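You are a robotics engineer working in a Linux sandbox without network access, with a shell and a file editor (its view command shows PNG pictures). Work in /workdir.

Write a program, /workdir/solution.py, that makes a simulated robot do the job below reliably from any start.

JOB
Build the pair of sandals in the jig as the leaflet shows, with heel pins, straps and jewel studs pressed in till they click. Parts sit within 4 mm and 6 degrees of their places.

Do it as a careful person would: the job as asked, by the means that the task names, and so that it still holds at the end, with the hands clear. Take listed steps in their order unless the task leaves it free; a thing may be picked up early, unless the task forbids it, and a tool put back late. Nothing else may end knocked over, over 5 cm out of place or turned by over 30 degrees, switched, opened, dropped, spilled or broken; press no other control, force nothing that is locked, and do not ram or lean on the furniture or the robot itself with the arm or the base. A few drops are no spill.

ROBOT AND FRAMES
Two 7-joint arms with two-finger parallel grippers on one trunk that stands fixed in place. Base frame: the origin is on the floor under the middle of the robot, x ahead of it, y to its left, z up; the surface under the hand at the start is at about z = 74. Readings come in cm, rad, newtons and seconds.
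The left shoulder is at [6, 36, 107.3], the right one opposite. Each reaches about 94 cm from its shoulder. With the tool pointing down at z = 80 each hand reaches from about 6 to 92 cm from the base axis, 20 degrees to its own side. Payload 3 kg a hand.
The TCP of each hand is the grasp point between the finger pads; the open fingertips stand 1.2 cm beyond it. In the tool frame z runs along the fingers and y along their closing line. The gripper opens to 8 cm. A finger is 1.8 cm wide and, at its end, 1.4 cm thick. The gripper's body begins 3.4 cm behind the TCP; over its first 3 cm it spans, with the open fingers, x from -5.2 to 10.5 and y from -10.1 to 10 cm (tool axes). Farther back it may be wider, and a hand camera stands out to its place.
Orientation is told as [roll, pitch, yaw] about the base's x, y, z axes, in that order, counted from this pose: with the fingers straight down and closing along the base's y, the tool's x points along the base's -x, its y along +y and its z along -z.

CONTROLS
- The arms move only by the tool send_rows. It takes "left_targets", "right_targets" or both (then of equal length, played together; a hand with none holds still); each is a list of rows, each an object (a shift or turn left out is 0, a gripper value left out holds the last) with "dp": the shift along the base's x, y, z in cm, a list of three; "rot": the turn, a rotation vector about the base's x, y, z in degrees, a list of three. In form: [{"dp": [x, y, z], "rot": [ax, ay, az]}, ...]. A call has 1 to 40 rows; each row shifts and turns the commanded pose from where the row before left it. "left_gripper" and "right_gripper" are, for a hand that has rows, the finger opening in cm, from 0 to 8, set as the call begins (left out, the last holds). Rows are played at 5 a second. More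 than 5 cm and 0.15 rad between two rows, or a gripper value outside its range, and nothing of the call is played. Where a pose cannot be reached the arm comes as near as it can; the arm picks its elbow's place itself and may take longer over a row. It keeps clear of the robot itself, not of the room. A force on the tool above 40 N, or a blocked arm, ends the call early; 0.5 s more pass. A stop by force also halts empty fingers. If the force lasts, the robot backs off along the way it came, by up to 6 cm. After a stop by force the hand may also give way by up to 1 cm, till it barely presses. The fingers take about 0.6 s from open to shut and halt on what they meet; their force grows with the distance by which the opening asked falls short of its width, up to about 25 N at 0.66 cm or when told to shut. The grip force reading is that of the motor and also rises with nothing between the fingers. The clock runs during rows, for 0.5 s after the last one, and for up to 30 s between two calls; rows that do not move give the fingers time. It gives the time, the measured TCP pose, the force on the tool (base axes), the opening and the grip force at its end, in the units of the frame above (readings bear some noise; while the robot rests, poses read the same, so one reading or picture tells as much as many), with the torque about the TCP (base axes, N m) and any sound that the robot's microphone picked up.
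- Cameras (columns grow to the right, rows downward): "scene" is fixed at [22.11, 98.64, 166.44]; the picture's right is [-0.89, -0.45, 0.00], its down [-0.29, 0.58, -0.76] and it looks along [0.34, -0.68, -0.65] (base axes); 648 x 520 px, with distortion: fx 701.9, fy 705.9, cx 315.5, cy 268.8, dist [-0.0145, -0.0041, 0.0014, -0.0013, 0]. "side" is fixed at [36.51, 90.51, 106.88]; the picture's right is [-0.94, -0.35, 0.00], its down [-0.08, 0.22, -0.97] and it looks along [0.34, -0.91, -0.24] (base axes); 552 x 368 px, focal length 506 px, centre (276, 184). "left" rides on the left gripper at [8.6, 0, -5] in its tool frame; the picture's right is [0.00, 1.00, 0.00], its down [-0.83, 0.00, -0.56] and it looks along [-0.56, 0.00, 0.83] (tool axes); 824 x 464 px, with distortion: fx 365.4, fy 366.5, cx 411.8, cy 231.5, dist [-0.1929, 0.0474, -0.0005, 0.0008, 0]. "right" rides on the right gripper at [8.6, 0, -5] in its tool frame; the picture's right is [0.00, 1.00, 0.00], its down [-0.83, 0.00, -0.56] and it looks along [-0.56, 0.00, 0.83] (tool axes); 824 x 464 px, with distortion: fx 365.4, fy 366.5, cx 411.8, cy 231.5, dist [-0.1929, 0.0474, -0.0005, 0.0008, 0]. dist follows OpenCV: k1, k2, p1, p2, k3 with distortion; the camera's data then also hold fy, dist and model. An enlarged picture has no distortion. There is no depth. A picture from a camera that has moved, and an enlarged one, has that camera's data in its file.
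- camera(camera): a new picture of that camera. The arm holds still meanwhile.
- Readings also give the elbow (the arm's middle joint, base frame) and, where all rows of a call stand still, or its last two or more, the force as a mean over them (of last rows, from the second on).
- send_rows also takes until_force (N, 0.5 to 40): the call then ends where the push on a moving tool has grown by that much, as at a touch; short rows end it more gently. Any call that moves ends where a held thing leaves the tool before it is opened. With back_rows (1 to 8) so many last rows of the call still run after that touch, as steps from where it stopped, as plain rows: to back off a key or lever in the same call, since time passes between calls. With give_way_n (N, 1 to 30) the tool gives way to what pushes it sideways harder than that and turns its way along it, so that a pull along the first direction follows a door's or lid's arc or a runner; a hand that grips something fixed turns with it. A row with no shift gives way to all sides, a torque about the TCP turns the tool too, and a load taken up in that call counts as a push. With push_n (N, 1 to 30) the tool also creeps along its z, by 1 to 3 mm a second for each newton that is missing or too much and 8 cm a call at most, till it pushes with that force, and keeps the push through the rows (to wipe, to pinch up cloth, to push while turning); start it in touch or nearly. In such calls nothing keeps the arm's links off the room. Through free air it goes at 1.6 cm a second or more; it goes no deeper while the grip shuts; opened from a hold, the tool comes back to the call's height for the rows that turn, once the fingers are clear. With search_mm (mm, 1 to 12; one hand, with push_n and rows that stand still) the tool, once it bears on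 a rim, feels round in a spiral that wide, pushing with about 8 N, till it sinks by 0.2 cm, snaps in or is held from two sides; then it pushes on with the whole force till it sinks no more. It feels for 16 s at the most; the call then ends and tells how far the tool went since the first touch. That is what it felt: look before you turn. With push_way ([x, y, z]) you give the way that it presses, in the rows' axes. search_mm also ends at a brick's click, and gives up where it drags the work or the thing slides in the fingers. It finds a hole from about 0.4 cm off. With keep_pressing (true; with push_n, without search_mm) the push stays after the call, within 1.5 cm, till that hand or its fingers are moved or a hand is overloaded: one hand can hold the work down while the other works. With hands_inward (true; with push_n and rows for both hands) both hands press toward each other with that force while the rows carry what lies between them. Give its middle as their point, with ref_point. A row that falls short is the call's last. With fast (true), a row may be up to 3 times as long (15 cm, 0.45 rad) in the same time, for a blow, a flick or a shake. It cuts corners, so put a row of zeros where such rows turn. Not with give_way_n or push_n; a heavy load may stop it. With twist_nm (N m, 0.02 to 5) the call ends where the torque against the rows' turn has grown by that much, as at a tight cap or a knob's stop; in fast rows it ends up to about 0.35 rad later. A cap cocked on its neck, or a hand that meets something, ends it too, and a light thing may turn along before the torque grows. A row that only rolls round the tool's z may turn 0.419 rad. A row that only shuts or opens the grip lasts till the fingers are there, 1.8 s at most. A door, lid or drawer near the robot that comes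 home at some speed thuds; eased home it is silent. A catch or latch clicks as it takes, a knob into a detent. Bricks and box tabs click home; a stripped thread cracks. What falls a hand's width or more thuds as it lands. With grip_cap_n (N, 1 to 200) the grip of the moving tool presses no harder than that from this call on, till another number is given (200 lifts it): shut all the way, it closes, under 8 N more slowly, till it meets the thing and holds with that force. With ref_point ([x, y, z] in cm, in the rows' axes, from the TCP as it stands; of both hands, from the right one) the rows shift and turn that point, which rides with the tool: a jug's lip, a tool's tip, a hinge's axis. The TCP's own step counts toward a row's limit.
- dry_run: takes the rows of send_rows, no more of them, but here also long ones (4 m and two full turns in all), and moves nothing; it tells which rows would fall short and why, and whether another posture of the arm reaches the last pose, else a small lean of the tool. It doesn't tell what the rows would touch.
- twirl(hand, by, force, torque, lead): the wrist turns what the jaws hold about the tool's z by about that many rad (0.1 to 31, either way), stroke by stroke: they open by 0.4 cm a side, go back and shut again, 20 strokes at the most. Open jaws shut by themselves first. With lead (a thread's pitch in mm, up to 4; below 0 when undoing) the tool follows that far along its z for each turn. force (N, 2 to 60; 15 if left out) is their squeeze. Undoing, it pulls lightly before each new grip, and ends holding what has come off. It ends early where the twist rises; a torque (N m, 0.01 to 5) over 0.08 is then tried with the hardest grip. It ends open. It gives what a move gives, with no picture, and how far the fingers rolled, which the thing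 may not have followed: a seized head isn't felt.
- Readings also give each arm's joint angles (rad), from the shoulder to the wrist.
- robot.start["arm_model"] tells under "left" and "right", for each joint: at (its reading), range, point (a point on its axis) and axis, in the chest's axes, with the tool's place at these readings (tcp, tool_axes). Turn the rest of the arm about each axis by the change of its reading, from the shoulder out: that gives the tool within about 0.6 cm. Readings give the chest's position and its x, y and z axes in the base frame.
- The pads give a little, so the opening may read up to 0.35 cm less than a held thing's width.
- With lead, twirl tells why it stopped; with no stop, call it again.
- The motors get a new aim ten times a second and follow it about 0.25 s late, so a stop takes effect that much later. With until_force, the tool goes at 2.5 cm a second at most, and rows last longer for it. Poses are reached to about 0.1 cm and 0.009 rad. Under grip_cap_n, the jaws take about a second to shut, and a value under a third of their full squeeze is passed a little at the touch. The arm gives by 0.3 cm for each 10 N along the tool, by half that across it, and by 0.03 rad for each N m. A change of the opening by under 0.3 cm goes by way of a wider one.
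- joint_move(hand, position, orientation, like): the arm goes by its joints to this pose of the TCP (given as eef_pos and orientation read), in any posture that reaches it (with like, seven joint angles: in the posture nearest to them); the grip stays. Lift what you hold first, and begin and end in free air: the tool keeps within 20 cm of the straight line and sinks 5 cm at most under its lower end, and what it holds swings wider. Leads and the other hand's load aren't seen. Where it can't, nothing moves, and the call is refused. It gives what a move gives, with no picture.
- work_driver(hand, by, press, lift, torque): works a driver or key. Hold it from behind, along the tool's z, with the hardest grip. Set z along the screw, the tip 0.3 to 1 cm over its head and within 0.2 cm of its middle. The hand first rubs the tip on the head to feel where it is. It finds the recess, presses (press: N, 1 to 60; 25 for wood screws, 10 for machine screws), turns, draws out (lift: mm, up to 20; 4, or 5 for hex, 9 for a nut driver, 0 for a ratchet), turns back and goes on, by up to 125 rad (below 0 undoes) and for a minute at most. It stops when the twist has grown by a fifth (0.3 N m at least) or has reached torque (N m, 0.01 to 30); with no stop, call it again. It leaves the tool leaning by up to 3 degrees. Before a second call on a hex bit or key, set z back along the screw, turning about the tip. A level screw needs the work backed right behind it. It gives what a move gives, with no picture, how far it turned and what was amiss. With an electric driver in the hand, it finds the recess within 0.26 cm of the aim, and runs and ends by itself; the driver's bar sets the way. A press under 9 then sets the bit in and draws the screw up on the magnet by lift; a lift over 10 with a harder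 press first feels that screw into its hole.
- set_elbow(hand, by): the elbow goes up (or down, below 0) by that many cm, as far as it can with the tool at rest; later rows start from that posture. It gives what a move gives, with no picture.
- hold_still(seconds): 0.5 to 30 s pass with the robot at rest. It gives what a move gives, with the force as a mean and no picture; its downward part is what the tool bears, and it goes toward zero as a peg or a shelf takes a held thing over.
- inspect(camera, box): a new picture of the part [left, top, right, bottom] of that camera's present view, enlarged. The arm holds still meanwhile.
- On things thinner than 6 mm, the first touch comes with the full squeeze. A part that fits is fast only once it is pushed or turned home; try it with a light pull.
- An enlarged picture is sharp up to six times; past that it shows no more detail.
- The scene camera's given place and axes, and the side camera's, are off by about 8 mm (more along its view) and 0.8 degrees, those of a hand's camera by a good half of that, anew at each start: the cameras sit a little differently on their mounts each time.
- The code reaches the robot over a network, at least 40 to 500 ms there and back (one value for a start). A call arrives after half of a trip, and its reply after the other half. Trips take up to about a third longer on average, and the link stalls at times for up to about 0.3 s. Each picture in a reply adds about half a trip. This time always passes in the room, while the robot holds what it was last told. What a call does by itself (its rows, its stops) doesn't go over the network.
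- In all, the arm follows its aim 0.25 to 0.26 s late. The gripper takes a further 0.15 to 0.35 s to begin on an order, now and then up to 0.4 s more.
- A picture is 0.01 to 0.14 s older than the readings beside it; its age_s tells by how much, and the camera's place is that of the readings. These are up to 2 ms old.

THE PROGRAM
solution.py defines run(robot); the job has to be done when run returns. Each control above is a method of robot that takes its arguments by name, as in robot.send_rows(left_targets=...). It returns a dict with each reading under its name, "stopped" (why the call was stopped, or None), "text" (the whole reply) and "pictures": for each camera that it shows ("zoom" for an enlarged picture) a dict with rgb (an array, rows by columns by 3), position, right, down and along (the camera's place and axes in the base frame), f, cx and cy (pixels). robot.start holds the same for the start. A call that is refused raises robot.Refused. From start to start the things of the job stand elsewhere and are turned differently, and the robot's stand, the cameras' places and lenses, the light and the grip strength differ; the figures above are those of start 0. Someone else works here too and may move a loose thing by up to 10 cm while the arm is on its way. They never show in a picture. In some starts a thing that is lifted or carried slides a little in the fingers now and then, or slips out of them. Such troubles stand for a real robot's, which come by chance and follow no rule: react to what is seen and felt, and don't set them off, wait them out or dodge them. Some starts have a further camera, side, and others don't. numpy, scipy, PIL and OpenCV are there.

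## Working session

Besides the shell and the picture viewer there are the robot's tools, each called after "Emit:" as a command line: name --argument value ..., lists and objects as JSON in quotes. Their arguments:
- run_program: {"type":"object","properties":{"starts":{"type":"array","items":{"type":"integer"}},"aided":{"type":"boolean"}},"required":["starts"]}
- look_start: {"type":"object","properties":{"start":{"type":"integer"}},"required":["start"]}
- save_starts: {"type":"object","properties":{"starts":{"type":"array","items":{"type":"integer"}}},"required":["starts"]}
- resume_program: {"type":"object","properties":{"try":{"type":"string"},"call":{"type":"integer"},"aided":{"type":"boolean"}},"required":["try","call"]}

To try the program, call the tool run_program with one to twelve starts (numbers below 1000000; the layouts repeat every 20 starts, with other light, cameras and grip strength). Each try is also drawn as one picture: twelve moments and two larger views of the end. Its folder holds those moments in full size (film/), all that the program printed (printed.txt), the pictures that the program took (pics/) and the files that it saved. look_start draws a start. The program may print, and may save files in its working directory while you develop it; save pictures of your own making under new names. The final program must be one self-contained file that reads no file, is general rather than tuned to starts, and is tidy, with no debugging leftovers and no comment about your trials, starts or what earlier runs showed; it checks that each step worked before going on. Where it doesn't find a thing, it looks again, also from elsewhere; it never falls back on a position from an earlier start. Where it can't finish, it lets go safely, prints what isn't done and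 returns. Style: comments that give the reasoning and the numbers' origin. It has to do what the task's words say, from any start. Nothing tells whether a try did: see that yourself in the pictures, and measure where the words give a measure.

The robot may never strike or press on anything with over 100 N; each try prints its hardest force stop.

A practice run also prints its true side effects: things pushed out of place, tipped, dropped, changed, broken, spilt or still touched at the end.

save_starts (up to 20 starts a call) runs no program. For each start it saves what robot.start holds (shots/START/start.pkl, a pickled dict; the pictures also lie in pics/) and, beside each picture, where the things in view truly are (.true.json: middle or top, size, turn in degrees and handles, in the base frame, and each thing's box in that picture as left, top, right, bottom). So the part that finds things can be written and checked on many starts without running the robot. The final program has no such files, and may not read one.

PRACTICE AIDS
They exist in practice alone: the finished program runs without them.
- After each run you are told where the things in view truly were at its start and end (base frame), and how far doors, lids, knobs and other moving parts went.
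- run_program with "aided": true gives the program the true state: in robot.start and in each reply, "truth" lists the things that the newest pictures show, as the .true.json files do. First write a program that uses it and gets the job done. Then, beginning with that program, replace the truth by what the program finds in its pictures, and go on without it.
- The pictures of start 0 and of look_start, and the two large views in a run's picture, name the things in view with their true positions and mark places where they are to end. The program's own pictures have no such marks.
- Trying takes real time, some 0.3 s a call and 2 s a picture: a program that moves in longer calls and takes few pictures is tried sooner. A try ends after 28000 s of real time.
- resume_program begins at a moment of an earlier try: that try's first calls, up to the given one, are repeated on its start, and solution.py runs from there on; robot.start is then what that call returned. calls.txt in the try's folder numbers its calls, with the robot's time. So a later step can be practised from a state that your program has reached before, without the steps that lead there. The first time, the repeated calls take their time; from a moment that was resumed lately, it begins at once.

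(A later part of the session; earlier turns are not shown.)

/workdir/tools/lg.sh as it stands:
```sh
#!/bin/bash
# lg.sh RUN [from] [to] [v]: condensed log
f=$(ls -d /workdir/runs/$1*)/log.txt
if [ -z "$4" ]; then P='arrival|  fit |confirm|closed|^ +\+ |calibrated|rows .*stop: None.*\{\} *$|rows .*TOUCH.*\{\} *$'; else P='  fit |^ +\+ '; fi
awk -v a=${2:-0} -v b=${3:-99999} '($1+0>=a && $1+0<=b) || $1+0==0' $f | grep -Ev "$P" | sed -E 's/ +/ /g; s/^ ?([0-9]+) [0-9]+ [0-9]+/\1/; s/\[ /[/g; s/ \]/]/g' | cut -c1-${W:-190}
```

Emit:
run_program --starts '[40,44,41,46]' --aided true

```text
start 40: the program ran to its end; ended at 1429 s after 696 calls; force stops 0; side effects: none; picture: runs/016_start40/film.png
truly, at the start (base frame, cm): heel tip middle [78.9, 6.4, 75.3], turned -14.0 degrees; pegged heel middle [73.5, 19.8, 76.6], turned 22.0 degrees; left slotted sole middle [57.1, 9.2, 76.7], turned -105.0 degrees; bent shank middle [63.0, 38.9, 75.2], turned 22.0 degrees; left footbed middle [61.1, 29.6, 77.2], turned 0.0 degrees; heel tip middle [79.3, -1.1, 75.3], turned 2.0 degrees; pegged heel middle [79.1, -10.7, 76.6], turned 2.0 degrees; right slotted sole middle [61.1, -14.5, 77.3], turned 0.0 degrees; bent shank middle [60.0, -37.8, 74.1], turned -174.0 degrees; right footbed middle [61.1, -25.6, 77.2], turned 0.0 degrees; padded heel pin middle [72.9, 3.8, 75.7], turned -174.0 degrees; tall silver strap middle [82.5, 32.2, 77.0], turned -75.0 degrees; low glitter strap middle [90.1, 30.7, 75.9], turned 28.0 degrees; jewel stud middle [77.6, 42.4, 74.8], turned -3.0 degrees; padded heel pin middle [89.9, -30.7, 74.9], turned 37.0 degrees; tall silver strap middle [93.8, -32.3, 76.8], turned 97.0 degrees
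truly, at the end (base frame, cm): heel tip middle [52.4, 7.0, 75.7], turned 0.0 degrees; pegged heel middle [52.3, 7.0, 77.6], turned -1.0 degrees; left slotted sole middle [61.1, 7.0, 77.1], turned 0.0 degrees; bent shank middle [55.8, 7.0, 77.6], turned 0.0 degrees; left footbed middle [61.1, 7.0, 77.6], turned 0.0 degrees; heel tip middle [52.4, -3.0, 75.7], turned 0.0 degrees; pegged heel middle [52.3, -3.0, 77.6], turned 0.0 degrees; right slotted sole middle [61.2, -3.0, 77.1], turned 0.0 degrees; right footbed middle [61.2, -3.0, 77.6], turned 0.0 degrees; padded heel pin middle [52.7, 7.0, 77.7], turned 132.0 degrees; tall silver strap middle [64.5, 7.0, 77.7], turned 1.0 degrees; low glitter strap middle [68.5, 7.0, 76.9], turned -1.0 degrees; jewel stud middle [64.5, 7.0, 80.7], turned -5.0 degrees; padded heel pin middle [52.7, -3.0, 77.7], turned 8.0 degrees; tall silver strap middle [64.6, -3.0, 77.7], turned 180.0 degrees; low glitter strap middle [68.6, -2.9, 76.9], turned -179.0 degrees
60 Setback: the left sole slipped out of the left hand
78 Setback: the left sole slipped out of the left hand
90 Setback: the left sole doesn't lie as it did

start 44: the program ran to its end; ended at 1450 s after 693 calls; force stops 1, the hardest at 40 N; side effects: none; picture: runs/016_start44/film.png
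truly, at the start (base frame, cm): heel tip middle [78.5, 1.5, 75.3], turned 133.0 degrees; pegged heel middle [62.8, 15.0, 76.6], turned -71.0 degrees; left slotted sole middle [58.5, 1.1, 76.6], turned 160.0 degrees; bent shank middle [73.4, 36.9, 74.3], turned 68.0 degrees; left footbed middle [61.1, 24.6, 77.2], turned 0.0 degrees; heel tip middle [76.0, -7.0, 75.3], turned 31.0 degrees; pegged heel middle [79.2, -14.8, 76.6], turned 52.0 degrees; right slotted sole middle [61.1, -19.5, 77.3], turned 0.0 degrees; bent shank middle [46.9, -20.9, 74.1], turned 85.0 degrees; right footbed middle [61.1, -30.6, 77.2], turned 0.0 degrees; padded heel pin middle [71.1, 15.7, 75.7], turned 46.0 degrees; tall silver strap middle [59.6, 33.9, 77.0], turned 156.0 degrees; low glitter strap middle [79.8, 13.1, 76.3], turned 67.0 degrees; jewel stud middle [81.0, 29.7, 75.2], turned -2.0 degrees; padded heel pin middle [83.6, -42.3, 74.9], turned 5.0 degrees; tall silver strap middle [53.8, -12.2, 77.6], turned -102.0 degrees
truly, at the end (base frame, cm): heel tip middle [52.4, -7.9, 75.7], turned 0.0 degrees; pegged heel middle [52.2, 2.0, 77.6], turned 1.0 degrees; left slotted sole middle [61.0, 2.0, 77.1], turned 0.0 degrees; bent shank middle [55.7, 2.0, 77.6], turned 0.0 degrees; left footbed middle [61.0, 2.0, 77.6], turned 0.0 degrees; heel tip middle [52.3, 2.0, 75.7], turned 1.0 degrees; pegged heel middle [52.4, -8.0, 77.6], turned 1.0 degrees; right slotted sole middle [61.2, -7.9, 77.1], turned 0.0 degrees; bent shank middle [55.9, -7.9, 77.6], turned 1.0 degrees; right footbed middle [61.2, -7.9, 77.6], turned 0.0 degrees; padded heel pin middle [52.6, 2.0, 77.7], turned 86.0 degrees; tall silver strap middle [64.4, 2.0, 77.7], turned -180.0 degrees; low glitter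 strap middle [68.4, 2.0, 76.9], turned 0.0 degrees; jewel stud middle [64.4, 2.0, 80.7], turned -123.0 degrees; padded heel pin middle [52.7, -7.9, 77.7], turned -102.0 degrees; tall silver strap middle [64.6, -7.9, 77.7], turned 0.0 degrees
493 Setback: the left hand didn't arrive (out of reach)

start 41: the program ran to its end; ended at 1283 s after 605 calls; force stops 0; side effects: none; picture: runs/016_start41/film.png
truly, at the start (base frame, cm): heel tip middle [79.5, 1.7, 75.3], turned 4.0 degrees; pegged heel middle [80.3, 9.4, 76.6], turned -1.0 degrees; left slotted sole middle [53.6, -1.2, 77.4], turned -102.0 degrees; bent shank middle [76.0, 35.3, 74.1], turned -4.0 degrees; left footbed middle [60.0, 25.6, 76.3], turned -102.0 degrees; heel tip middle [79.1, -7.7, 75.3], turned -120.0 degrees; pegged heel middle [79.4, -15.0, 76.6], turned 0.0 degrees; right slotted sole middle [61.1, -19.5, 77.3], turned 0.0 degrees; bent shank middle [49.4, -44.6, 74.1], turned -7.0 degrees; right footbed middle [61.1, -30.6, 77.2], turned 0.0 degrees; padded heel pin middle [70.4, 12.3, 75.6], turned -72.0 degrees; tall silver strap middle [89.7, 29.7, 76.8], turned -7.0 degrees; low glitter strap middle [75.7, 19.5, 76.3], turned 25.0 degrees; jewel stud middle [74.5, 11.7, 75.2], turned -112.0 degrees; padded heel pin middle [65.7, -6.8, 75.7], turned 134.0 degrees; tall silver strap middle [77.0, -29.8, 77.4], turned 0.0 degrees
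truly, at the end (base frame, cm): heel tip middle [52.4, 2.0, 75.7], turned 0.0 degrees; pegged heel middle [52.3, 2.0, 77.6], turned 0.0 degrees; left slotted sole middle [61.2, 2.0, 77.1], turned 0.0 degrees; bent shank middle [55.9, 2.0, 77.6], turned 0.0 degrees; left footbed middle [61.2, 2.0, 77.6], turned 0.0 degrees; heel tip middle [52.4, -8.0, 75.7], turned 0.0 degrees; pegged heel middle [52.3, -7.9, 77.6], turned 0.0 degrees; right slotted sole middle [61.2, -8.0, 77.1], turned 0.0 degrees; bent shank middle [55.8, -7.9, 77.6], turned 0.0 degrees; right footbed middle [61.2, -8.0, 77.6], turned 0.0 degrees; padded heel pin middle [52.7, -8.0, 77.7], turned -59.0 degrees; tall silver strap middle [64.5, 2.0, 77.7], turned -180.0 degrees; low glitter strap middle [68.6, 2.0, 76.9], turned 180.0 degrees; jewel stud middle [64.5, 2.0, 80.7], turned 36.0 degrees; padded heel pin middle [52.7, 2.0, 77.7], turned -107.0 degrees; tall silver strap middle [64.6, -8.0, 77.7], turned 0.0 degrees

start 46: the program ran to its end; ended at 1553 s after 741 calls; force stops 2, the hardest at 43 N; side effects: pair toe r is still touched; picture: runs/016_start46/film.png
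truly, at the start (base frame, cm): heel tip middle [91.2, 39.9, 74.9], turned -161.0 degrees; pegged heel middle [77.2, 19.5, 76.6], turned 103.0 degrees; left slotted sole middle [61.1, 23.5, 77.3], turned 0.0 degrees; bent shank middle [60.5, 46.9, 74.1], turned -8.0 degrees; left footbed middle [61.1, 34.6, 77.2], turned 0.0 degrees; heel tip middle [79.6, -3.7, 75.3], turned -58.0 degrees; pegged heel middle [82.8, -30.1, 76.2], turned -149.0 degrees; right slotted sole middle [46.2, 1.7, 76.2], turned 84.0 degrees; bent shank middle [69.2, -33.5, 74.1], turned -156.0 degrees; right footbed middle [61.1, -20.6, 77.2], turned 0.0 degrees; padded heel pin middle [65.5, 4.3, 75.7], turned 45.0 degrees; tall silver strap middle [81.6, 42.2, 77.0], turned 176.0 degrees; low glitter strap middle [59.9, 12.3, 76.7], turned 89.0 degrees; jewel stud middle [71.2, 11.7, 75.6], turned 41.0 degrees; padded heel pin middle [73.5, 7.0, 75.4], turned 79.0 degrees; tall silver strap middle [74.3, -10.8, 77.2], turned 64.0 degrees
truly, at the end (base frame, cm): heel tip middle [52.4, 11.9, 75.7], turned 0.0 degrees; pegged heel middle [52.3, 11.9, 77.6], turned 0.0 degrees; left slotted sole middle [61.2, 12.0, 77.1], turned 0.0 degrees; bent shank middle [55.9, 12.0, 77.6], turned 0.0 degrees; left footbed middle [61.2, 11.9, 77.6], turned 0.0 degrees; heel tip middle [52.4, 2.1, 75.7], turned 0.0 degrees; pegged heel middle [52.3, 2.0, 77.6], turned 0.0 degrees; right slotted sole middle [61.1, 2.0, 77.1], turned -1.0 degrees; bent shank middle [55.8, 2.0, 77.6], turned -1.0 degrees; right footbed middle [61.1, 2.0, 77.6], turned -1.0 degrees; padded heel pin middle [52.6, 2.1, 77.7], turned -82.0 degrees; tall silver strap middle [64.6, 12.0, 77.7], turned 1.0 degrees; low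 glitter strap middle [68.6, 12.0, 76.8], turned 180.0 degrees; jewel stud middle [43.2, -16.9, 74.8], turned 38.0 degrees; padded heel pin middle [52.7, 11.9, 77.8], turned -155.0 degrees; tall silver strap middle [64.5, 1.9, 77.7], turned 179.0 degrees
337 Setback: the shank slipped out of the left hand
620 Setback: the low strap isn't in the hand as it should be
621 Setback: the low strap slipped out of the left hand
669 Setback: the right hand didn't arrive (stopped in row 2 (right hand): the force on the tool passed its limit at 40 N (the readings are from after the stop); the commanded pose is now the measured one)
689 Setback: the low strap slipped out of the right hand
715 Setback: the right hand didn't arrive (out of reach)
741 Setback: the left hand didn't arrive (stopped in row 3 (left hand): the force on the tool passed its limit at 43 N (the readings are from after the stop); the commanded pose is now the measured one)
```

```bash
cd /workdir && for s in 40 44 41 46; do echo == $s; grep -E "##|heard|end, cpu" runs/016_start$s/log.txt | sed -E 's/ +/ /g' | grep -vE "Done: (heel|shank|left|right)" | cut -c1-150 | sed -E "s/rows (left|right)//" ; done
```

```text
== 40
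 60 123 368 ## Setback: the left sole slipped out of the left hand
 78 170 423 ## Setback: the left sole slipped out of the left hand
 90 203 470 ## Setback: the left sole doesn't lie as it did
 403 842 1355  10 {'push_n': 20} stop: None F [-3.3, -4.1, 19.5] op 0.0 {'heard': 'snap'} ('', [52.58, 7.1, 81.54])
 411 857 1385 ## Done: pin of the left sandal
 471 993 1577  10 {'push_n': 20} stop: None F [-8.4, 6.3, 21.1] op 0.02 {'heard': 'snap'} ('', [52.67, -3.19, 81.56])
 478 1003 1595 ## Done: pin of the right sandal
 500 1048 1664  8 {'until_force': 5} stop: stopped in row 8 (left hand): TOUCH F [0.1, 0.3, 0.7] op 0.0 {'heard': 'snap'} 
 510 1066 1698 ## Done: tall strap of the left sandal
 525 1105 1746  12 {'until_force': 5} stop: None F [-3.2, -1.2, 2.2] op 6.85 {'heard': 'snap'} 
 542 1134 1793 ## Done: tall strap of the right sandal
 584 1221 1917  8 {'until_force': 5} stop: stopped in row 8 (left hand): TOUCH F [-0.8, -0.6, 1.1] op 0.0 {'heard': 'snap'} 
 594 1239 1958 ## Done: low strap of the left sandal
 610 1270 2001  12 {'until_force': 5} stop: None F [-0.7, -0.1, 3.4] op 6.15 {'heard': 'snap'} 
 627 1300 2051 ## Done: low strap of the right sandal
 646 1331 2094  9 {'until_force': 5} stop: None F [-0.8, 0.6, 0.9] op 1.89 {'heard': 'snap'} 
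 663 1362 2136 ## Done: stud of the left sandal
 678 1395 2171  9 {'until_force': 5} stop: None F [0.0, 0.5, 0.2] op 1.8 {'heard': 'snap'} 
 695 1425 2214 ## Done: stud of the right sandal
 696 1429 2217 end, cpu 390 rss 773
== 44
 391 818 1300  10 {'push_n': 20} stop: None F [-1.8, -2.7, 16.4] op 0.0 {'heard': 'snap'} ('', [52.51, 2.07, 81.55])
 398 827 1318 ## Done: pin of the left sandal
 442 936 1464  10 {'push_n': 20} stop: None F [-3.7, -2.2, 18.7] op 0.0 {'heard': 'snap'} ('', [52.58, -7.91, 81.8])
 449 952 1481 ## Done: pin of the right sandal
 466 984 1523  12 {'until_force': 5} stop: None F [0.5, -1.1, 0.3] op 2.27 {'heard': 'snap', 'stops so far': '1, the hardest at 40 N'} 
 483 1014 1581 ## Done: tall strap of the left sandal
 493 1040 1613 ## Setback: the left hand didn't arrive (out of reach)
 520 1107 1704  12 {'until_force': 5} stop: stopped in row 12 (right hand): TOUCH F [-1.3, -0.4, -1.5] op 6.84 {'heard': 'snap', 'stops so f
 537 1135 1747 ## Done: tall strap of the right sandal
 569 1215 1847  12 {'until_force': 5} stop: None F [-0.2, 0.4, 2.2] op 6.08 {'heard': 'snap', 'stops so far': '1, the hardest at 40 N'} 
 585 1241 1898 ## Done: low strap of the left sandal
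 610 1296 1975  7 {'until_force': 5} stop: stopped in row 7 (right hand): TOUCH F [-0.7, -0.1, 0.4] op 0.0 {'heard': 'snap', 'stops so far':
 620 1319 2010 ## Done: low strap of the right sandal
 646 1367 2073  7 {'until_force': 5} stop: stopped in row 7 (left hand): TOUCH F [0.4, 0.4, 0.7] op 0.0 {'heard': 'snap', 'stops so far': '1,
 656 1387 2103 ## Done: stud of the left sandal
 682 1426 2148  7 {'until_force': 5} stop: stopped in row 7 (right hand): TOUCH F [-0.5, -0.1, 1.0] op 0.0 {'heard': 'snap', 'stops so far':
 691 1440 2175 ## Done: stud of the right sandal
 693 1450 2180 end, cpu 414 rss 778
== 41
 334 725 1193  10 {'push_n': 20} stop: None F [-6.9, -7.0, 20.8] op 0.0 {'heard': 'snap'} ('', [52.63, 2.0, 81.55])
 342 740 1214 ## Done: pin of the left sandal
 371 803 1290  10 {'push_n': 20} stop: None F [-5.3, -4.6, 19.6] op 0.0 {'heard': 'snap'} ('', [52.7, -7.9, 81.54])
 378 815 1309 ## Done: pin of the right sandal
 395 856 1366  12 {'until_force': 5} stop: None F [-2.2, 0.5, 2.7] op 6.87 {'heard': 'snap'} 
 412 887 1423 ## Done: tall strap of the left sandal
 427 919 1467  12 {'until_force': 5} stop: None F [-2.6, 0.1, 0.3] op 2.28 {'heard': 'snap'} 
 444 947 1516 ## Done: tall strap of the right sandal
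 464 984 1577  12 {'until_force': 5} stop: None F [-0.6, -0.6, 2.5] op 6.13 {'heard': 'snap'} 
 481 1016 1636 ## Done: low strap of the left sandal
 515 1101 1750  12 {'until_force': 5} stop: None F [-3.6, 0.1, 4.1] op 6.09 {'heard': 'snap'} 
 532 1132 1802 ## Done: low strap of the right sandal
 554 1179 1863  9 {'until_force': 5} stop: None F [-0.9, -0.1, 1.4] op 1.83 {'heard': 'snap'} 
 571 1211 1924 ## Done: stud of the left sandal
 587 1247 1974  9 {'until_force': 5} stop: None F [-1.4, 0.1, 2.8] op 1.86 {'heard': 'snap'} 
 604 1277 2021 ## Done: stud of the right sandal
 605 1283 2024 end, cpu 315 rss 776
== 46
 337 754 1229 ## Setback: the shank slipped out of the left hand
 488 1030 1615  10 {'push_n': 20} stop: None F [-5.4, -4.4, 20.0] op 0.0 {'heard': 'snap'} ('', [52.58, 12.26, 81.53])
 495 1041 1638 ## Done: pin of the left sandal
 529 1104 1724  10 {'push_n': 20} stop: None F [-6.1, -6.4, 19.6] op 0.01 {'heard': 'snap'} ('', [52.61, 2.19, 81.56])
 537 1122 1745 ## Done: pin of the right sandal
 553 1162 1796  12 {'until_force': 5} stop: None F [-1.4, 1.4, 3.6] op 6.81 {'heard': 'snap'} 
 570 1192 1845 ## Done: tall strap of the left sandal
 586 1228 1899  12 {'until_force': 5} stop: None F [-0.9, -0.1, 1.3] op 2.24 {'heard': 'snap'} 
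 604 1257 1957 ## Done: tall strap of the right sandal
 617 1284 1993  13 {'right_gripper': 8.0} stop: stopped in row 13 (left hand): the held thing left the tool; the commanded pose is now the m
 620 1291 2008 ## Setback: the low strap isn't in the hand as it should be
 621 1299 2023 ## Setback: the low strap slipped out of the left hand
 669 1394 2157 ## Setback: the right hand didn't arrive (stopped in row 2 (right hand): the force on the tool passed its limit at 40 N (the readings a
 689 1440 2210 ## Setback: the low strap slipped out of the right hand
 715 1500 2281 ## Setback: the right hand didn't arrive (out of reach)
 741 1553 2359 ## Setback: the left hand didn't arrive (stopped in row 3 (left hand): the force on the tool passed its limit at 43 N (the readings are
 741 1553 2359 end, cpu 455 rss 773
```

View /workdir/runs/016_start40/film.png

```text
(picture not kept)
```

```bash
cd /workdir && W=220 tools/lg.sh 016_start46 604 760 v | grep -v arrival | cut -c1-230
```

```text
604 seat [0.05 -0.01] [11.91 -5.02 1.87 -0.28 0.04 178.68] wanted [11.9 -5.01 1.9 0. 0. -0.72]
604 ## Done: tall strap of the right sandal
605 PLAN low strap [-9.16 16.87 0.98 -0. 0.09 179.97] -> low strap of the left sandal 0.9 l w6.2/7.2 th8 lean8 yaw0 c0.3 | l w6.2/7.2 th8 lean8 yaw0 c0.3 
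606 rows left 7 {'left_gripper': 7.16} stop: None F [0.8, -0.9, 0.1] op 7.22 {} 
607 confirm [-0.06 -0. 0.07] [0. 0.03 0.]
608 rows left 3 {} stop: None F [0.2, -0.3, 0.1] op 7.22 {} 
609 rows left 11 {'until_force': 5} stop: None F [0.1, -0.5, -0.2] op 7.22 {} 
610 rows left 2 {} stop: None F [0.0, -0.1, 0.0] op 7.22 {} 
611 rows left 2 {} stop: None F [0.3, -1.5, -0.1] op 7.22 {} 
612 rows left 2 {} stop: None F [-0.5, -0.6, 0.0] op 7.22 {} 
613 rows left 3 {'left_gripper': 0.0} stop: None F [0.1, 0.3, 0.9] op 6.12 {} 
613 closed 6.12 of 6.16 grip 44.1 off [-0.03 -0.02 -0.03 -0.01 0.08 0.19]
614 rows left 6 {'until_force': 15} stop: None F [-0.4, 1.1, -0.3] op 6.12 {} 
615 load 0.83 [0.02 -0. -0.01] [-0.32 5.36 0.25] ['v173']
616 rows left 12 {} stop: None F [0.0, -0.3, 0.6] op 6.12 {} 
617 rows right 13 {'right_gripper': 8.0} stop: stopped in row 13 (left hand): the held thing left the tool; the commanded pose is now the measured one F [0.5, -0.8, 0.7] op 8.01 {'heard': 'snap'} 
618 rows right 25 {'right_gripper': 8.0} stop: None F [0.2, 0.0, -0.9] op 8.01 {} 
620 load 0.36 [-0.76 -0.03 0.03] [0.64 4.6 0.8] ['v174', 'v175']
620 ## Setback: the low strap isn't in the hand as it should be
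621 rows left 12 {} stop: None F [1.4, 0.7, 0.5] op 0.02 {} 
621 ## Setback: the low strap slipped out of the left hand
622 rows left 5 {'left_gripper': 8.0} stop: None F [1.2, 0.0, 0.3] op 7.99 {} 
624 rows left 19 {'left_gripper': 8.0} stop: None F [0.4, 1.0, -1.1] op 7.99 {} 
626 rows left 12 {'left_gripper': 8.0} stop: None F [0.0, -0.3, -0.7] op 7.99 {} 
628 rows left 19 {'left_gripper': 8.0} stop: None F [-0.1, 0.5, -0.7] op 7.99 {} 
629 search [-26.41 0.31] [6.51 33.23] ['v176', 'v177', 'v178', 'v179'] missing ['low strap'] [('low strap', array([7., 11., 5.]), np.float64(0.14))]
630 rows left 12 {} stop: None F [-0.4, -0.2, 0.1] op 7.99 {} 
631 PLAN low strap [37.85 -26.77 1.03 0.01 -0.11 106.72] -> None 3.7 r w1.8/2.8 th17 lean17 yaw16 c0.8 | r w1.8/2.8 th17 lean17 yaw90 c1.2 
632 rows right 11 {'right_gripper': 2.8} stop: None F [0.2, 0.2, 0.3] op 2.79 {} 
633 confirm [-0.07 0.11 -0.03] [-0. 0.01 -0.01]
634 rows right 3 {} stop: None F [-0.5, -0.2, -0.5] op 2.79 {} 
635 rows right 10 {'until_force': 5} stop: None F [0.3, -1.1, 0.1] op 2.79 {} 
636 rows right 2 {} stop: None F [-0.8, -0.1, -0.3] op 2.79 {} 
637 rows right 2 {} stop: None F [0.1, -0.3, 0.2] op 2.79 {} 
638 rows right 3 {'right_gripper': 0.0} stop: None F [-0.3, 1.1, 0.7] op 1.76 {} 
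638 closed 1.76 of 1.80 grip 44.2 off [-0.02 -0.04 -0.02 0.03 -0.07 0.14]
639 rows right 6 {'until_force': 15} stop: None F [-0.2, -0.2, -0.6] op 1.76 {} 
640 load 0.98 [0.23 0.02 -0.06] [-0.21 2.75 -1.28] ['v181']
641 rows right 17 {} stop: None F [-0.3, -0.5, -0.8] op 1.76 {} 
642 rows right 2 {} stop: None F [-0.3, 0.4, 0.0] op 1.76 {} 
643 rows right 9 {'until_force': 3} stop: stopped in row 9 (right hand): TOUCH F [-0.6, 0.1, 0.5] op 1.76 {} 
643 let go at [-9.18 -37.92 1.09 -0.1 0.3 179.9]
644 rows right 3 {'right_gripper': 2.8600000000000003} stop: None F [0.7, 0.8, -0.2] op 2.85 {} 
645 rows right 6 {} stop: None F [0.3, -0.7, 0.2] op 2.85 {} 
646 rows right 8 {'right_gripper': 8.0} stop: None F [-0.4, -0.1, 0.1] op 7.95 {} 
648 rows right 19 {'right_gripper': 8.0} stop: None F [-0.3, 0.7, 1.2] op 7.95 {} 
649 examined low strap [-9.18 -37.92 0.92 0. -0. 179.9] 0.00 -> low strap [-9.09 -37.69 1.01 0.08 -0.02 178.9] 0.89 True ['v181', 'v182', 'v183']
650 PLAN low strap [-9.09 -37.69 1.01 0.08 -0.02 178.9] -> low strap of the left sandal 1.6 r w6.2/7.2 th0 lean0 yaw-1 c0.3 | r w6.2/7.2 th0 lean0 yaw0 c1.0 
651 rows right 3 {'right_gripper': 7.16} stop: None F [0.9, 0.6, 0.1] op 7.17 {} 
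652 confirm [0.01 0.09 0.01] [-0. 0.01 -0.02]
653 rows right 4 {} stop: None F [0.2, 0.2, -0.7] op 7.17 {} 
654 rows right 11 {'until_force': 5} stop: None F [-0.6, -0.5, 0.9] op 7.17 {} 
655 rows right 2 {} stop: None F [0.4, -0.2, -0.3] op 7.17 {} 
656 rows right 2 {} stop: None F [0.1, 0.8, 0.3] op 7.17 {} 
657 rows right 2 {} stop: None F [0.3, 0.3, -0.2] op 7.17 {} 
658 rows right 3 {'right_gripper': 0.0} stop: None F [0.7, 0.5, -1.2] op 6.11 {} 
658 closed 6.11 of 6.16 grip 44.3 off [-0.03 -0. -0.07 -0.05 0.23 -0.02]
659 rows right 6 {'until_force': 15} stop: None F [-0.1, -0.7, 0.5] op 6.11 {} 
660 load 0.82 [-0.01 0.01 -0.04] [-0.45 5.66 0.35] ['v185']
661 rows right 16 {} stop: None F [-0.9, -0.4, 7.3] op 6.07 {} 
662 rows left 18 {'left_gripper': 8.0} stop: None F [0.0, -0.8, 0.6] op 7.99 {} 
664 load 0.86 [-0.05 -0.05 -0.06] [1.82 -6.3 -0.38] ['v186', 'v187']
664 support [0.07 5. 5.46 0.22 -0.16 -0.52] part [15.84 5.02 4.74 1.97 6.24 179.94]
665 rows right 2 {} stop: None F [-1.4, -1.7, 11.7] op 6.07 {} 
667 load 0.80 [0.07 0.01 -0.01] [0.47 0.84 -1.36] ['v188', 'v189']
667 support [0.07 5.1 5.46 0.4 -0.06 -0.97] part [15.93 4.96 4.73 0.61 -0.43 -179.26]
668 rows right 4 {} stop: None F [-12.1, -5.7, 31.8] op 6.07 {} 
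669 rows right 3 {} stop: stopped in row 2 (right hand): the force on the tool passed its limit at 40 N (the readings are from after the stop); the commanded pose is now the measured one F [-1.9, -1.9, 5.1] op 6.07 {'sto
669 ## Setback: the right hand didn't arrive (stopped in row 2 (right hand): the force on the tool passed its limit at 40 N (the readings are from after the stop); the commanded pose is now the measured one)
670 rows right 17 {} stop: None F [-0.9, 0.3, 0.2] op 6.07 {'stops so far': '1, the hardest at 40 N'} 
671 rows right 9 {'until_force': 3} stop: stopped in row 9 (right hand): TOUCH F [0.0, -0.1, 0.6] op 6.07 {'stops so far': '1, the hardest at 40 N'} 
671 let go at [-9.02 -37.94 0.82 -0.1 -0.1 -179.89]
672 rows right 3 {'right_gripper': 7.21} stop: None F [-0.3, 0.3, 0.0] op 7.18 {'stops so far': '1, the hardest at 40 N'} 
673 rows right 6 {} stop: None F [0.1, -0.6, -0.2] op 7.18 {'stops so far': '1, the hardest at 40 N'} 
674 rows right 4 {'right_gripper': 8.0} stop: None F [0.0, 0.1, 0.6] op 7.95 {'stops so far': '1, the hardest at 40 N'} 
676 rows right 19 {'right_gripper': 8.0} stop: None F [-0.6, -0.4, 0.1] op 7.95 {'stops so far': '1, the hardest at 40 N'} 
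677 examined low strap [-9.02 -37.94 0.92 -0. -0. -179.89] 0.00 -> low strap [-9.07 -38.42 1. 0.09 -0.05 178.49] 0.90 True ['v189', 'v190', 'v191']
678 rows left 18 {} stop: None F [-0.1, 0.4, -1.2] op 7.99 {'stops so far': '1, the hardest at 40 N'} 
679 PLAN low strap [-9.07 -38.42 1. 0.09 -0.05 178.49] -> low strap of the left sandal 2.3 r w6.2/7.2 th0 lean0 yaw-1 c0.4 | r w6.2/7.2 th0 lean0 yaw179 c0.8 
680 rows right 20 {'right_gripper': 7.16} stop: None F [-0.7, -0.4, 0.0] op 7.17 {'stops so far': '1, the hardest at 40 N'} 
681 confirm [0.02 0.04 -0.] [0. 0.01 -0.01]
682 rows right 4 {} stop: None F [-0.3, -0.2, 0.2] op 7.17 {'stops so far': '1, the hardest at 40 N'} 
683 rows right 11 {'until_force': 5} stop: None F [-0.7, -0.8, -0.3] op 7.17 {'stops so far': '1, the hardest at 40 N'} 
684 rows right 2 {} stop: None F [-0.3, 0.3, 0.0] op 7.17 {'stops so far': '1, the hardest at 40 N'} 
685 rows right 2 {} stop: None F [-0.2, -0.1, -0.1] op 7.17 {'stops so far': '1, the hardest at 40 N'} 
686 rows right 3 {'right_gripper': 0.0} stop: None F [0.8, -0.1, -0.8] op 6.11 {'stops so far': '1, the hardest at 40 N'} 
686 closed 6.11 of 6.16 grip 44.3 off [0.01 0.04 0.04 -0.04 0.19 -0.07]
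687 rows right 6 {'until_force': 15} stop: None F [-0.3, -0.7, -0.2] op 6.11 {'stops so far': '1, the hardest at 40 N'} 
688 load 1.00 [-0.01 0.03 -0.09] [0.34 -0.39 -0.04] ['v193']
689 rows right 29 {} stop: stopped in row 11 (right hand): the held thing left the tool; the commanded pose is now the measured one F [0.1, 0.6, 0.0] op 1.67 {'stops so far': '1, the hardest at 40 N'} 
689 ## Setback: the low strap slipped out of the right hand
690 rows right 5 {'right_gripper': 8.0} stop: None F [0.8, -0.5, -0.1] op 7.98 {'stops so far': '1, the hardest at 40 N'} 
692 rows right 19 {'right_gripper': 8.0} stop: None F [-1.2, 0.2, 0.4] op 7.98 {'stops so far': '1, the hardest at 40 N'} 
694 rows right 12 {'right_gripper': 8.0} stop: None F [-0.1, 0.3, -0.4] op 7.98 {'stops so far': '1, the hardest at 40 N'} 
696 rows right 5 {'right_gripper': 8.0} stop: None F [0.0, -0.6, -0.6] op 7.98 {'stops so far': '1, the hardest at 40 N'} 
697 search [-18.5 -42.1] [14.42 -9.18] ['v194', 'v195', 'v196', 'v197'] 
698 rows right 6 {'right_gripper': 8.0} stop: None F [-0.2, -0.4, -0.4] op 7.98 {'stops so far': '1, the hardest at 40 N'} 
700 rows right 12 {'right_gripper': 8.0} stop: None F [-0.1, 0.0, -0.3] op 7.98 {'stops so far': '1, the hardest at 40 N'} 
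702 rows right 25 {'right_gripper': 8.0} stop: None F [0.3, 0.0, -0.2] op 7.98 {'stops so far': '1, the hardest at 40 N'} 
703 search [4.64 -17.94] [21.56 -1.02] ['v198', 'v199', 'v200'] missing ['low strap'] []
704 rows right 14 {} stop: None F [0.7, 0.1, 0.9] op 7.98 {'stops so far': '1, the hardest at 40 N'} 
705 PLAN low strap [-12.62 -15.78 0.99 -0.09 -0.05 41.14] -> low strap of the left sandal 1.0 l w6.2/7.2 th8 lean9 yaw-138 c0.2 | l w6.2/7.2 th8 lean8 yaw0 c0.3 
706 rows left 19 {'left_gripper': 7.16} stop: None F [-0.3, 0.2, -0.8] op 7.2 {'stops so far': '1, the hardest at 40 N'} 
707 confirm [0.01 0.03 -0.06] [-0.01 0.01 -0.02]
708 rows left 4 {} stop: None F [-0.3, 0.7, 0.5] op 7.2 {'stops so far': '1, the hardest at 40 N'} 
709 rows left 10 {'until_force': 5} stop: None F [-1.6, -0.1, 0.4] op 7.2 {'stops so far': '1, the hardest at 40 N'} 
710 rows left 2 {} stop: None F [0.3, 0.5, 0.2] op 7.2 {'stops so far': '1, the hardest at 40 N'} 
711 rows left 3 {'left_gripper': 0.0} stop: None F [0.0, 0.2, -0.1] op 6.08 {'stops so far': '1, the hardest at 40 N'} 
711 closed 6.08 of 6.16 grip 44.1 off [0.02 -0.02 0.03 -0.1 -0.1 -0.]
712 rows left 6 {'until_force': 15} stop: None F [0.4, 0.2, -0.4] op 6.08 {'stops so far': '1, the hardest at 40 N'} 
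713 load 0.93 [-0.01 -0.01 0.07] [0.19 0.2 -0.1] ['v202']
714 rows left 23 {} stop: None F [-0.2, -0.2, 3.7] op 6.08 {'stops so far': '1, the hardest at 40 N'} 
715 rows right 14 {'right_gripper': 8.0} stop: None F [0.1, -0.4, 0.8] op 7.98 {'stops so far': '1, the hardest at 40 N'} 
715 ## Setback: the right hand didn't arrive (out of reach)
716 rows left 12 {} stop: None F [0.2, 0.0, 0.2] op 6.08 {'stops so far': '1, the hardest at 40 N'} 
717 rows left 9 {'until_force': 3} stop: None F [-0.1, -0.2, 0.3] op 6.08 {'stops so far': '1, the hardest at 40 N'} 
717 let go at [-9.22 17.05 0.97 -0.14 -0.02 -179.71]
718 rows left 3 {'left_gripper': 7.18} stop: None F [-0.4, -0.3, -0.4] op 7.21 {'stops so far': '1, the hardest at 40 N'} 
719 rows left 6 {} stop: None F [-0.1, -0.2, -0.5] op 7.21 {'stops so far': '1, the hardest at 40 N'} 
720 rows left 4 {'left_gripper': 8.0} stop: None F [0.5, 0.0, -0.3] op 7.98 {'stops so far': '1, the hardest at 40 N'} 
722 rows left 19 {'left_gripper': 8.0} stop: None F [-0.1, 0.2, 0.4] op 7.98 {'stops so far': '1, the hardest at 40 N'} 
723 examined low strap [-9.22 17.05 0.92 -0. -0. -179.71] 0.00 -> low strap [-9.34 16.92 0.96 -0.02 0.13 -179.9] 0.81 True ['v202', 'v203', 'v204']
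724 rows right 13 {} stop: None F [1.2, 0.6, 0.7] op 7.98 {'stops so far': '1, the hardest at 40 N'} 
725 rows right 2 {} stop: None F [-1.2, 0.0, -0.8] op 7.98 {'stops so far': '1, the hardest at 40 N'} 
726 PLAN low strap [-9.34 16.92 0.96 -0.02 0.13 -179.9] -> low strap of the left sandal 1.6 l w6.2/7.2 th8 lean8 yaw0 c0.3 | l w6.2/7.2 th8 lean8 yaw0 c0.3 
727 rows left 20 {'left_gripper': 7.16} stop: None F [-0.3, -0.2, -0.3] op 7.22 {'stops so far': '1, the hardest at 40 N'} 
728 confirm [-0.05 0.04 -0.07] [0. 0.07 0.01]
729 rows left 3 {} stop: None F [0.1, 1.1, -0.2] op 7.22 {'stops so far': '1, the hardest at 40 N'} 
730 rows left 11 {'until_force': 5} stop: None F [-0.1, -0.2, 0.1] op 7.22 {'stops so far': '1, the hardest at 40 N'} 
731 rows left 2 {} stop: None F [0.4, -0.3, 0.5] op 7.22 {'stops so far': '1, the hardest at 40 N'} 
732 rows left 2 {} stop: None F [-0.4, -0.3, 0.3] op 7.22 {'stops so far': '1, the hardest at 40 N'} 
733 rows left 3 {'left_gripper': 0.0} stop: None F [-0.3, 0.2, 0.1] op 6.09 {'stops so far': '1, the hardest at 40 N'} 
733 closed 6.09 of 6.16 grip 44.1 off [0.05 -0.05 0. -0.41 -0.01 -0.18]
734 rows left 6 {'until_force': 15} stop: None F [0.1, -0.4, 0.2] op 6.09 {'stops so far': '1, the hardest at 40 N'} 
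735 load 0.84 [-0.03 -0.03 -0.07] [-0.97 4.87 -0.7] ['v206']
736 rows left 12 {} stop: None F [-2.1, 1.8, 9.2] op 6.1 {'stops so far': '1, the hardest at 40 N'} 
737 rows right 13 {'right_gripper': 8.0} stop: None F [1.2, -0.3, 0.3] op 7.98 {'stops so far': '1, the hardest at 40 N'} 
739 load 0.92 [0.09 0.02 -0.08] [-0.26 -3.11 0.59] ['v207', 'v208']
739 support [-0.06 5. 5.47 0.03 -0.11 -0.12] part [15.79 5.01 4.72 -0.48 2.84 178.43]
740 rows left 4 {} stop: None F [-5.7, 10.4, 33.4] op 6.1 {'stops so far': '1, the hardest at 40 N'} 
741 rows left 3 {} stop: stopped in row 3 (left hand): the force on the tool passed its limit at 43 N (the readings are from after the stop); the commanded pose is now the measured one F [0.3, -1.8, 4.1] op 6.05 {'stops 
741 ## Setback: the left hand didn't arrive (stopped in row 3 (left hand): the force on the tool passed its limit at 43 N (the readings are from after the stop); the commanded pose is now the measured one)
741 stopped by config
741 end, cpu 455 rss 773
```

View /workdir/runs/016_start46/film.png

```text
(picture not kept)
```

```bash
cd /workdir && grep -n "40 N" runs/016_start44/log.txt | head -2 | cut -c1-100; c=$(grep "passed its limit" runs/016_start44/log.txt | head -1 | awk '{print $1}'); W=260 tools/lg.sh 016_start44 $((c-22)) $((c+8)) v | cut -c1-260; echo ...; W=200 tools/lg.sh 016_start44 483 500 v
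```

```text
821: 443  938 1467       rows right 10 {'push_n': 30} stop: stopped in row 5 (right hand): the force
822: 444  939 1469       rows right 4 {} stop: None F [0.1, 0.3, 0.1] op 0.0 {'stops so far': '1, th
421 rows right 2 {} stop: None F [0.2, 0.6, -0.2] op 4.4 {} 
421 arrival [0.06 -0.02 -0. 0.18 0.07 -0.41]
422 rows right 3 {'right_gripper': 0.0} stop: None F [0.0, 0.1, 0.1] op 3.22 {} 
422 closed 3.22 of 3.38 grip 37.8 off [0.06 -0.02 0.01 0.16 0.07 -0.48]
423 rows right 6 {'until_force': 15} stop: None F [-0.1, -0.4, -0.8] op 3.22 {} 
423 arrival [-0.08 0. 0.03 0. 0. 0.]
424 load 0.59 [0.03 -0.05 0.01] [0.38 -0.11 -0.12] ['v128']
425 rows right 21 {} stop: None F [0.4, -0.3, 0.1] op 3.22 {} 
425 arrival [0.03 0.06 -0.06 0.05 0.09 0.61]
426 rows left 13 {'left_gripper': 8.0} stop: None F [-0.1, 0.0, -0.3] op 7.94 {} 
426 arrival [0.02 0.02 -0. 0.3 0.15 0.23]
428 load 0.81 [-0.01 0.06 -0.03] [-1.34 -0.47 0.43] ['v129', 'v130']
428 support [-0.09 -4.83 5.43 0.05 -0.17 -0.32] part [-0.02 -4.92 12.29 1.5 -0.25 -154.81]
429 rows right 3 {} stop: None F [-0.3, 0.3, 0.8] op 3.22 {} 
429 arrival [0.06 -0.01 0.06 -0.25 -0.27 0.17]
430 rows right 2 {} stop: None F [0.1, 0.9, 0.9] op 3.22 {} 
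430 arrival [0.01 0.02 -0.03 0.33 -0.27 0.01]
431 rows right 20 {'until_force': 5} stop: stopped in row 12 (right hand): TOUCH F [-0.1, -0.8, -0.7] op 3.22 {} 
431 arrival [-0.69 0.09 -2.11 0.23 0.25 0.05]
432 rows right 11 {'until_force': 15} stop: stopped in row 9 (right hand): TOUCH F [0.5, 0.5, 0.0] op 3.22 {} 
432 arrival [-0.33 0.05 -1.32 0.12 0.13 0.05]
432 let go at [0.02 -4.86 7.85 -0.11 0.12 -154.75]
433 rows right 3 {'right_gripper': 4.38} stop: None F [0.3, -0.6, 0.6] op 4.44 {} 
434 rows right 6 {} stop: None F [0.3, 0.0, -0.3] op 4.44 {} 
434 arrival [-0.01 0.06 -0.06 0. 0. 0.]
436 seat [0.18 1.97] [0.03 -4.94 7.83 -0.99 -1.1 -154.75] wanted [-0.09 -4.83 5.9 0. 0. -0.32]
437 rows left 14 {} stop: None F [0.4, 0.2, -0.2] op 7.94 {} 
437 arrival [-0.03 0.08 -0.01 -0.12 -0.08 -0.05]
438 rows right 4 {'right_gripper': 0.0} stop: None F [-1.0, 0.6, 0.6] op 0.0 {} 
438 arrival [0.04 -0.01 0.01 -0.24 -0.13 -0.2]
439 rows right 3 {} stop: None F [-0.2, -0.4, 0.1] op 0.0 {} 
439 arrival [-0.02 -0.04 0.04 -0.24 -0.19 -0.2]
440 rows right 16 {'until_force': 5} stop: stopped in row 7 (right hand): TOUCH F [1.1, 0.3, 0.8] op 0.0 {} 
440 arrival [0.01 0. -2.23 0.1 0.1 0.03]
441 rows right 10 {'push_n': 12} stop: None F [-0.1, -0.2, 10.3] op 0.0 {} ('', [52.66, -7.89, 83.02])
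442 rows right 10 {'push_n': 20} stop: None F [-3.7, -2.2, 18.7] op 0.0 {'heard': 'snap'} ('', [52.58, -7.91, 81.8])
443 rows right 10 {'push_n': 30} stop: stopped in row 5 (right hand): the force on the tool passed its limit at 40 N (the readings are from after the stop); the commanded pose is now the measured one F [0.5, 0.1, 0.4] op 1.4 {'stops so far': '1, the hardest at
444 rows right 4 {} stop: None F [0.1, 0.3, 0.1] op 0.0 {'stops so far': '1, the hardest at 40 N'} 
444 arrival [0.06 0.02 0.1 -0. 0.11 0.06]
445 rows right 2 {'right_gripper': 8.0} stop: None F [-0.1, 0.2, -0.2] op 7.96 {'stops so far': '1, the hardest at 40 N'} 
446 rows right 28 {} stop: None F [-0.1, -0.5, -0.7] op 7.96 {'stops so far': '1, the hardest at 40 N'} 
446 arrival [-0.05 -0. -0.06 0.19 -0.22 0.19]
447 rows left 14 {'left_gripper': 8.0} stop: None F [0.1, -0.1, -0.6] op 7.94 {'stops so far': '1, the hardest at 40 N'} 
447 arrival [-0.01 -0.25 0.12 0.19 0.11 -0.]
447 pressed 2
449 seat [0.14 0.14] [0.02 -4.91 6.03 -0.6 -0.14 -154.75] wanted [-0.09 -4.83 5.9 0. 0. -0.32]
449 ## Done: pin of the right sandal
450 PLAN tall strap [6.97 36.75 1.17 3.65 0.05 155.75] -> tall strap of the left sandal 0.7 l w2.4/3.4 th0 lean3 yaw-114 c0.0 | l w2.4/3.4 th0 lean0 yaw-89 c0.0 
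451 rows left 13 {'left_gripper': 3.4} stop: None F [0.3, -0.5, 0.8] op 3.34 {'stops so far': '1, the hardest at 40 N'} 
451 arrival [0.1 0.07 -0.17 -0.02 -0.14 0.22]
...
483 seat [0.12 -0.04] [11.81 5.11 1.83 -0.26 -0.55 -179.78] wanted [11.81 5. 1.9 0. 0. -0.11]
483 ## Done: tall strap of the left sandal
484 rows right 13 {} stop: None F [-0.7, 0.0, -0.2] op 7.96 {'stops so far': '1, the hardest at 40 N'} 
484 arrival [-0.01 -0.08 0.03 -0.09 -0.1 -0.2]
485 PLAN tall strap [-9.04 16.88 1.09 -0.04 -0.07 -179.93] -> tall strap of the right sandal 0.7 l w2.4/3.4 th0 lean0 yaw-89 c0.0 | l w2.4/3.4 th0 lean0 yaw-90 c0.1 
486 rows left 13 {'left_gripper': 3.4} stop: None F [-0.2, 0.3, -0.8] op 3.42 {'stops so far': '1, the hardest at 40 N'} 
486 arrival [0.09 0.18 0.1 0.13 -0.04 -0.03]
487 confirm [-0.04 0.07 0.11] [-0.01 -0.01 -0.]
488 rows left 3 {} stop: None F [-0.2, 0.3, 0.9] op 3.42 {'stops so far': '1, the hardest at 40 N'} 
488 arrival [0.03 -0.08 -0.04 0.06 0. -0.04]
489 rows left 11 {'until_force': 5} stop: None F [0.1, -0.7, 0.1] op 3.42 {'stops so far': '1, the hardest at 40 N'} 
489 arrival [-0.03 -0.01 -0.02 0.06 0. -0.04]
490 rows left 3 {'left_gripper': 0.0} stop: None F [0.2, -0.1, 0.4] op 2.27 {'stops so far': '1, the hardest at 40 N'} 
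490 closed 2.27 of 2.40 grip 38.1 off [-0.03 -0.01 -0.03 0.06 0. -0.04]
491 rows left 6 {'until_force': 15} stop: None F [0.0, -0.5, -0.6] op 2.27 {'stops so far': '1, the hardest at 40 N'} 
491 arrival [-0.02 -0.04 0.05 0. 0. 0.]
492 load 0.87 [-0.02 -0.02 0.09] [0.26 1.11 0.05] ['v144']
493 rows left 12 {} stop: None F [0.8, -0.9, 0.5] op 2.27 {'stops so far': '1, the hardest at 40 N'} 
493 arrival [2.43 -2.25 -4.64 -0.17 0.25 0.24]
493 ## Setback: the left hand didn't arrive (out of reach)
494 rows left 10 {} stop: None F [0.6, -0.8, 0.8] op 2.27 {'stops so far': '1, the hardest at 40 N'} 
494 arrival [0. -0.01 -0.01 -0.06 -0.09 0.04]
495 rows left 9 {'until_force': 3} stop: stopped in row 9 (left hand): TOUCH F [0.5, -0.8, 0.5] op 2.27 {'stops so far': '1, the hardest at 40 N'} 
495 arrival [0. -0.03 -0.12 -0.06 0.02 0.04]
495 let go at [-9.02 17. 1.04 -0.02 0.06 179.96]
496 rows left 3 {'left_gripper': 3.37} stop: None F [-0.1, 0.6, -0.5] op 3.37 {'stops so far': '1, the hardest at 40 N'} 
497 rows left 6 {} stop: None F [0.2, 0.3, 0.4] op 3.37 {'stops so far': '1, the hardest at 40 N'} 
497 arrival [0.09 -0.07 0.02 -0. -0.11 -0.06]
498 rows left 10 {'left_gripper': 8.0} stop: None F [-0.6, -0.1, 0.5] op 8.02 {'stops so far': '1, the hardest at 40 N'} 
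498 arrival [-0.11 -0.09 0.03 0.11 0.02 0.05]
500 rows left 28 {'left_gripper': 8.0} stop: None F [0.0, -0.5, -0.3] op 8.02 {'stops so far': '1, the hardest at 40 N'} 
500 arrival [0.04 -0.24 0.05 -0.07 0.07 -0.13]
```

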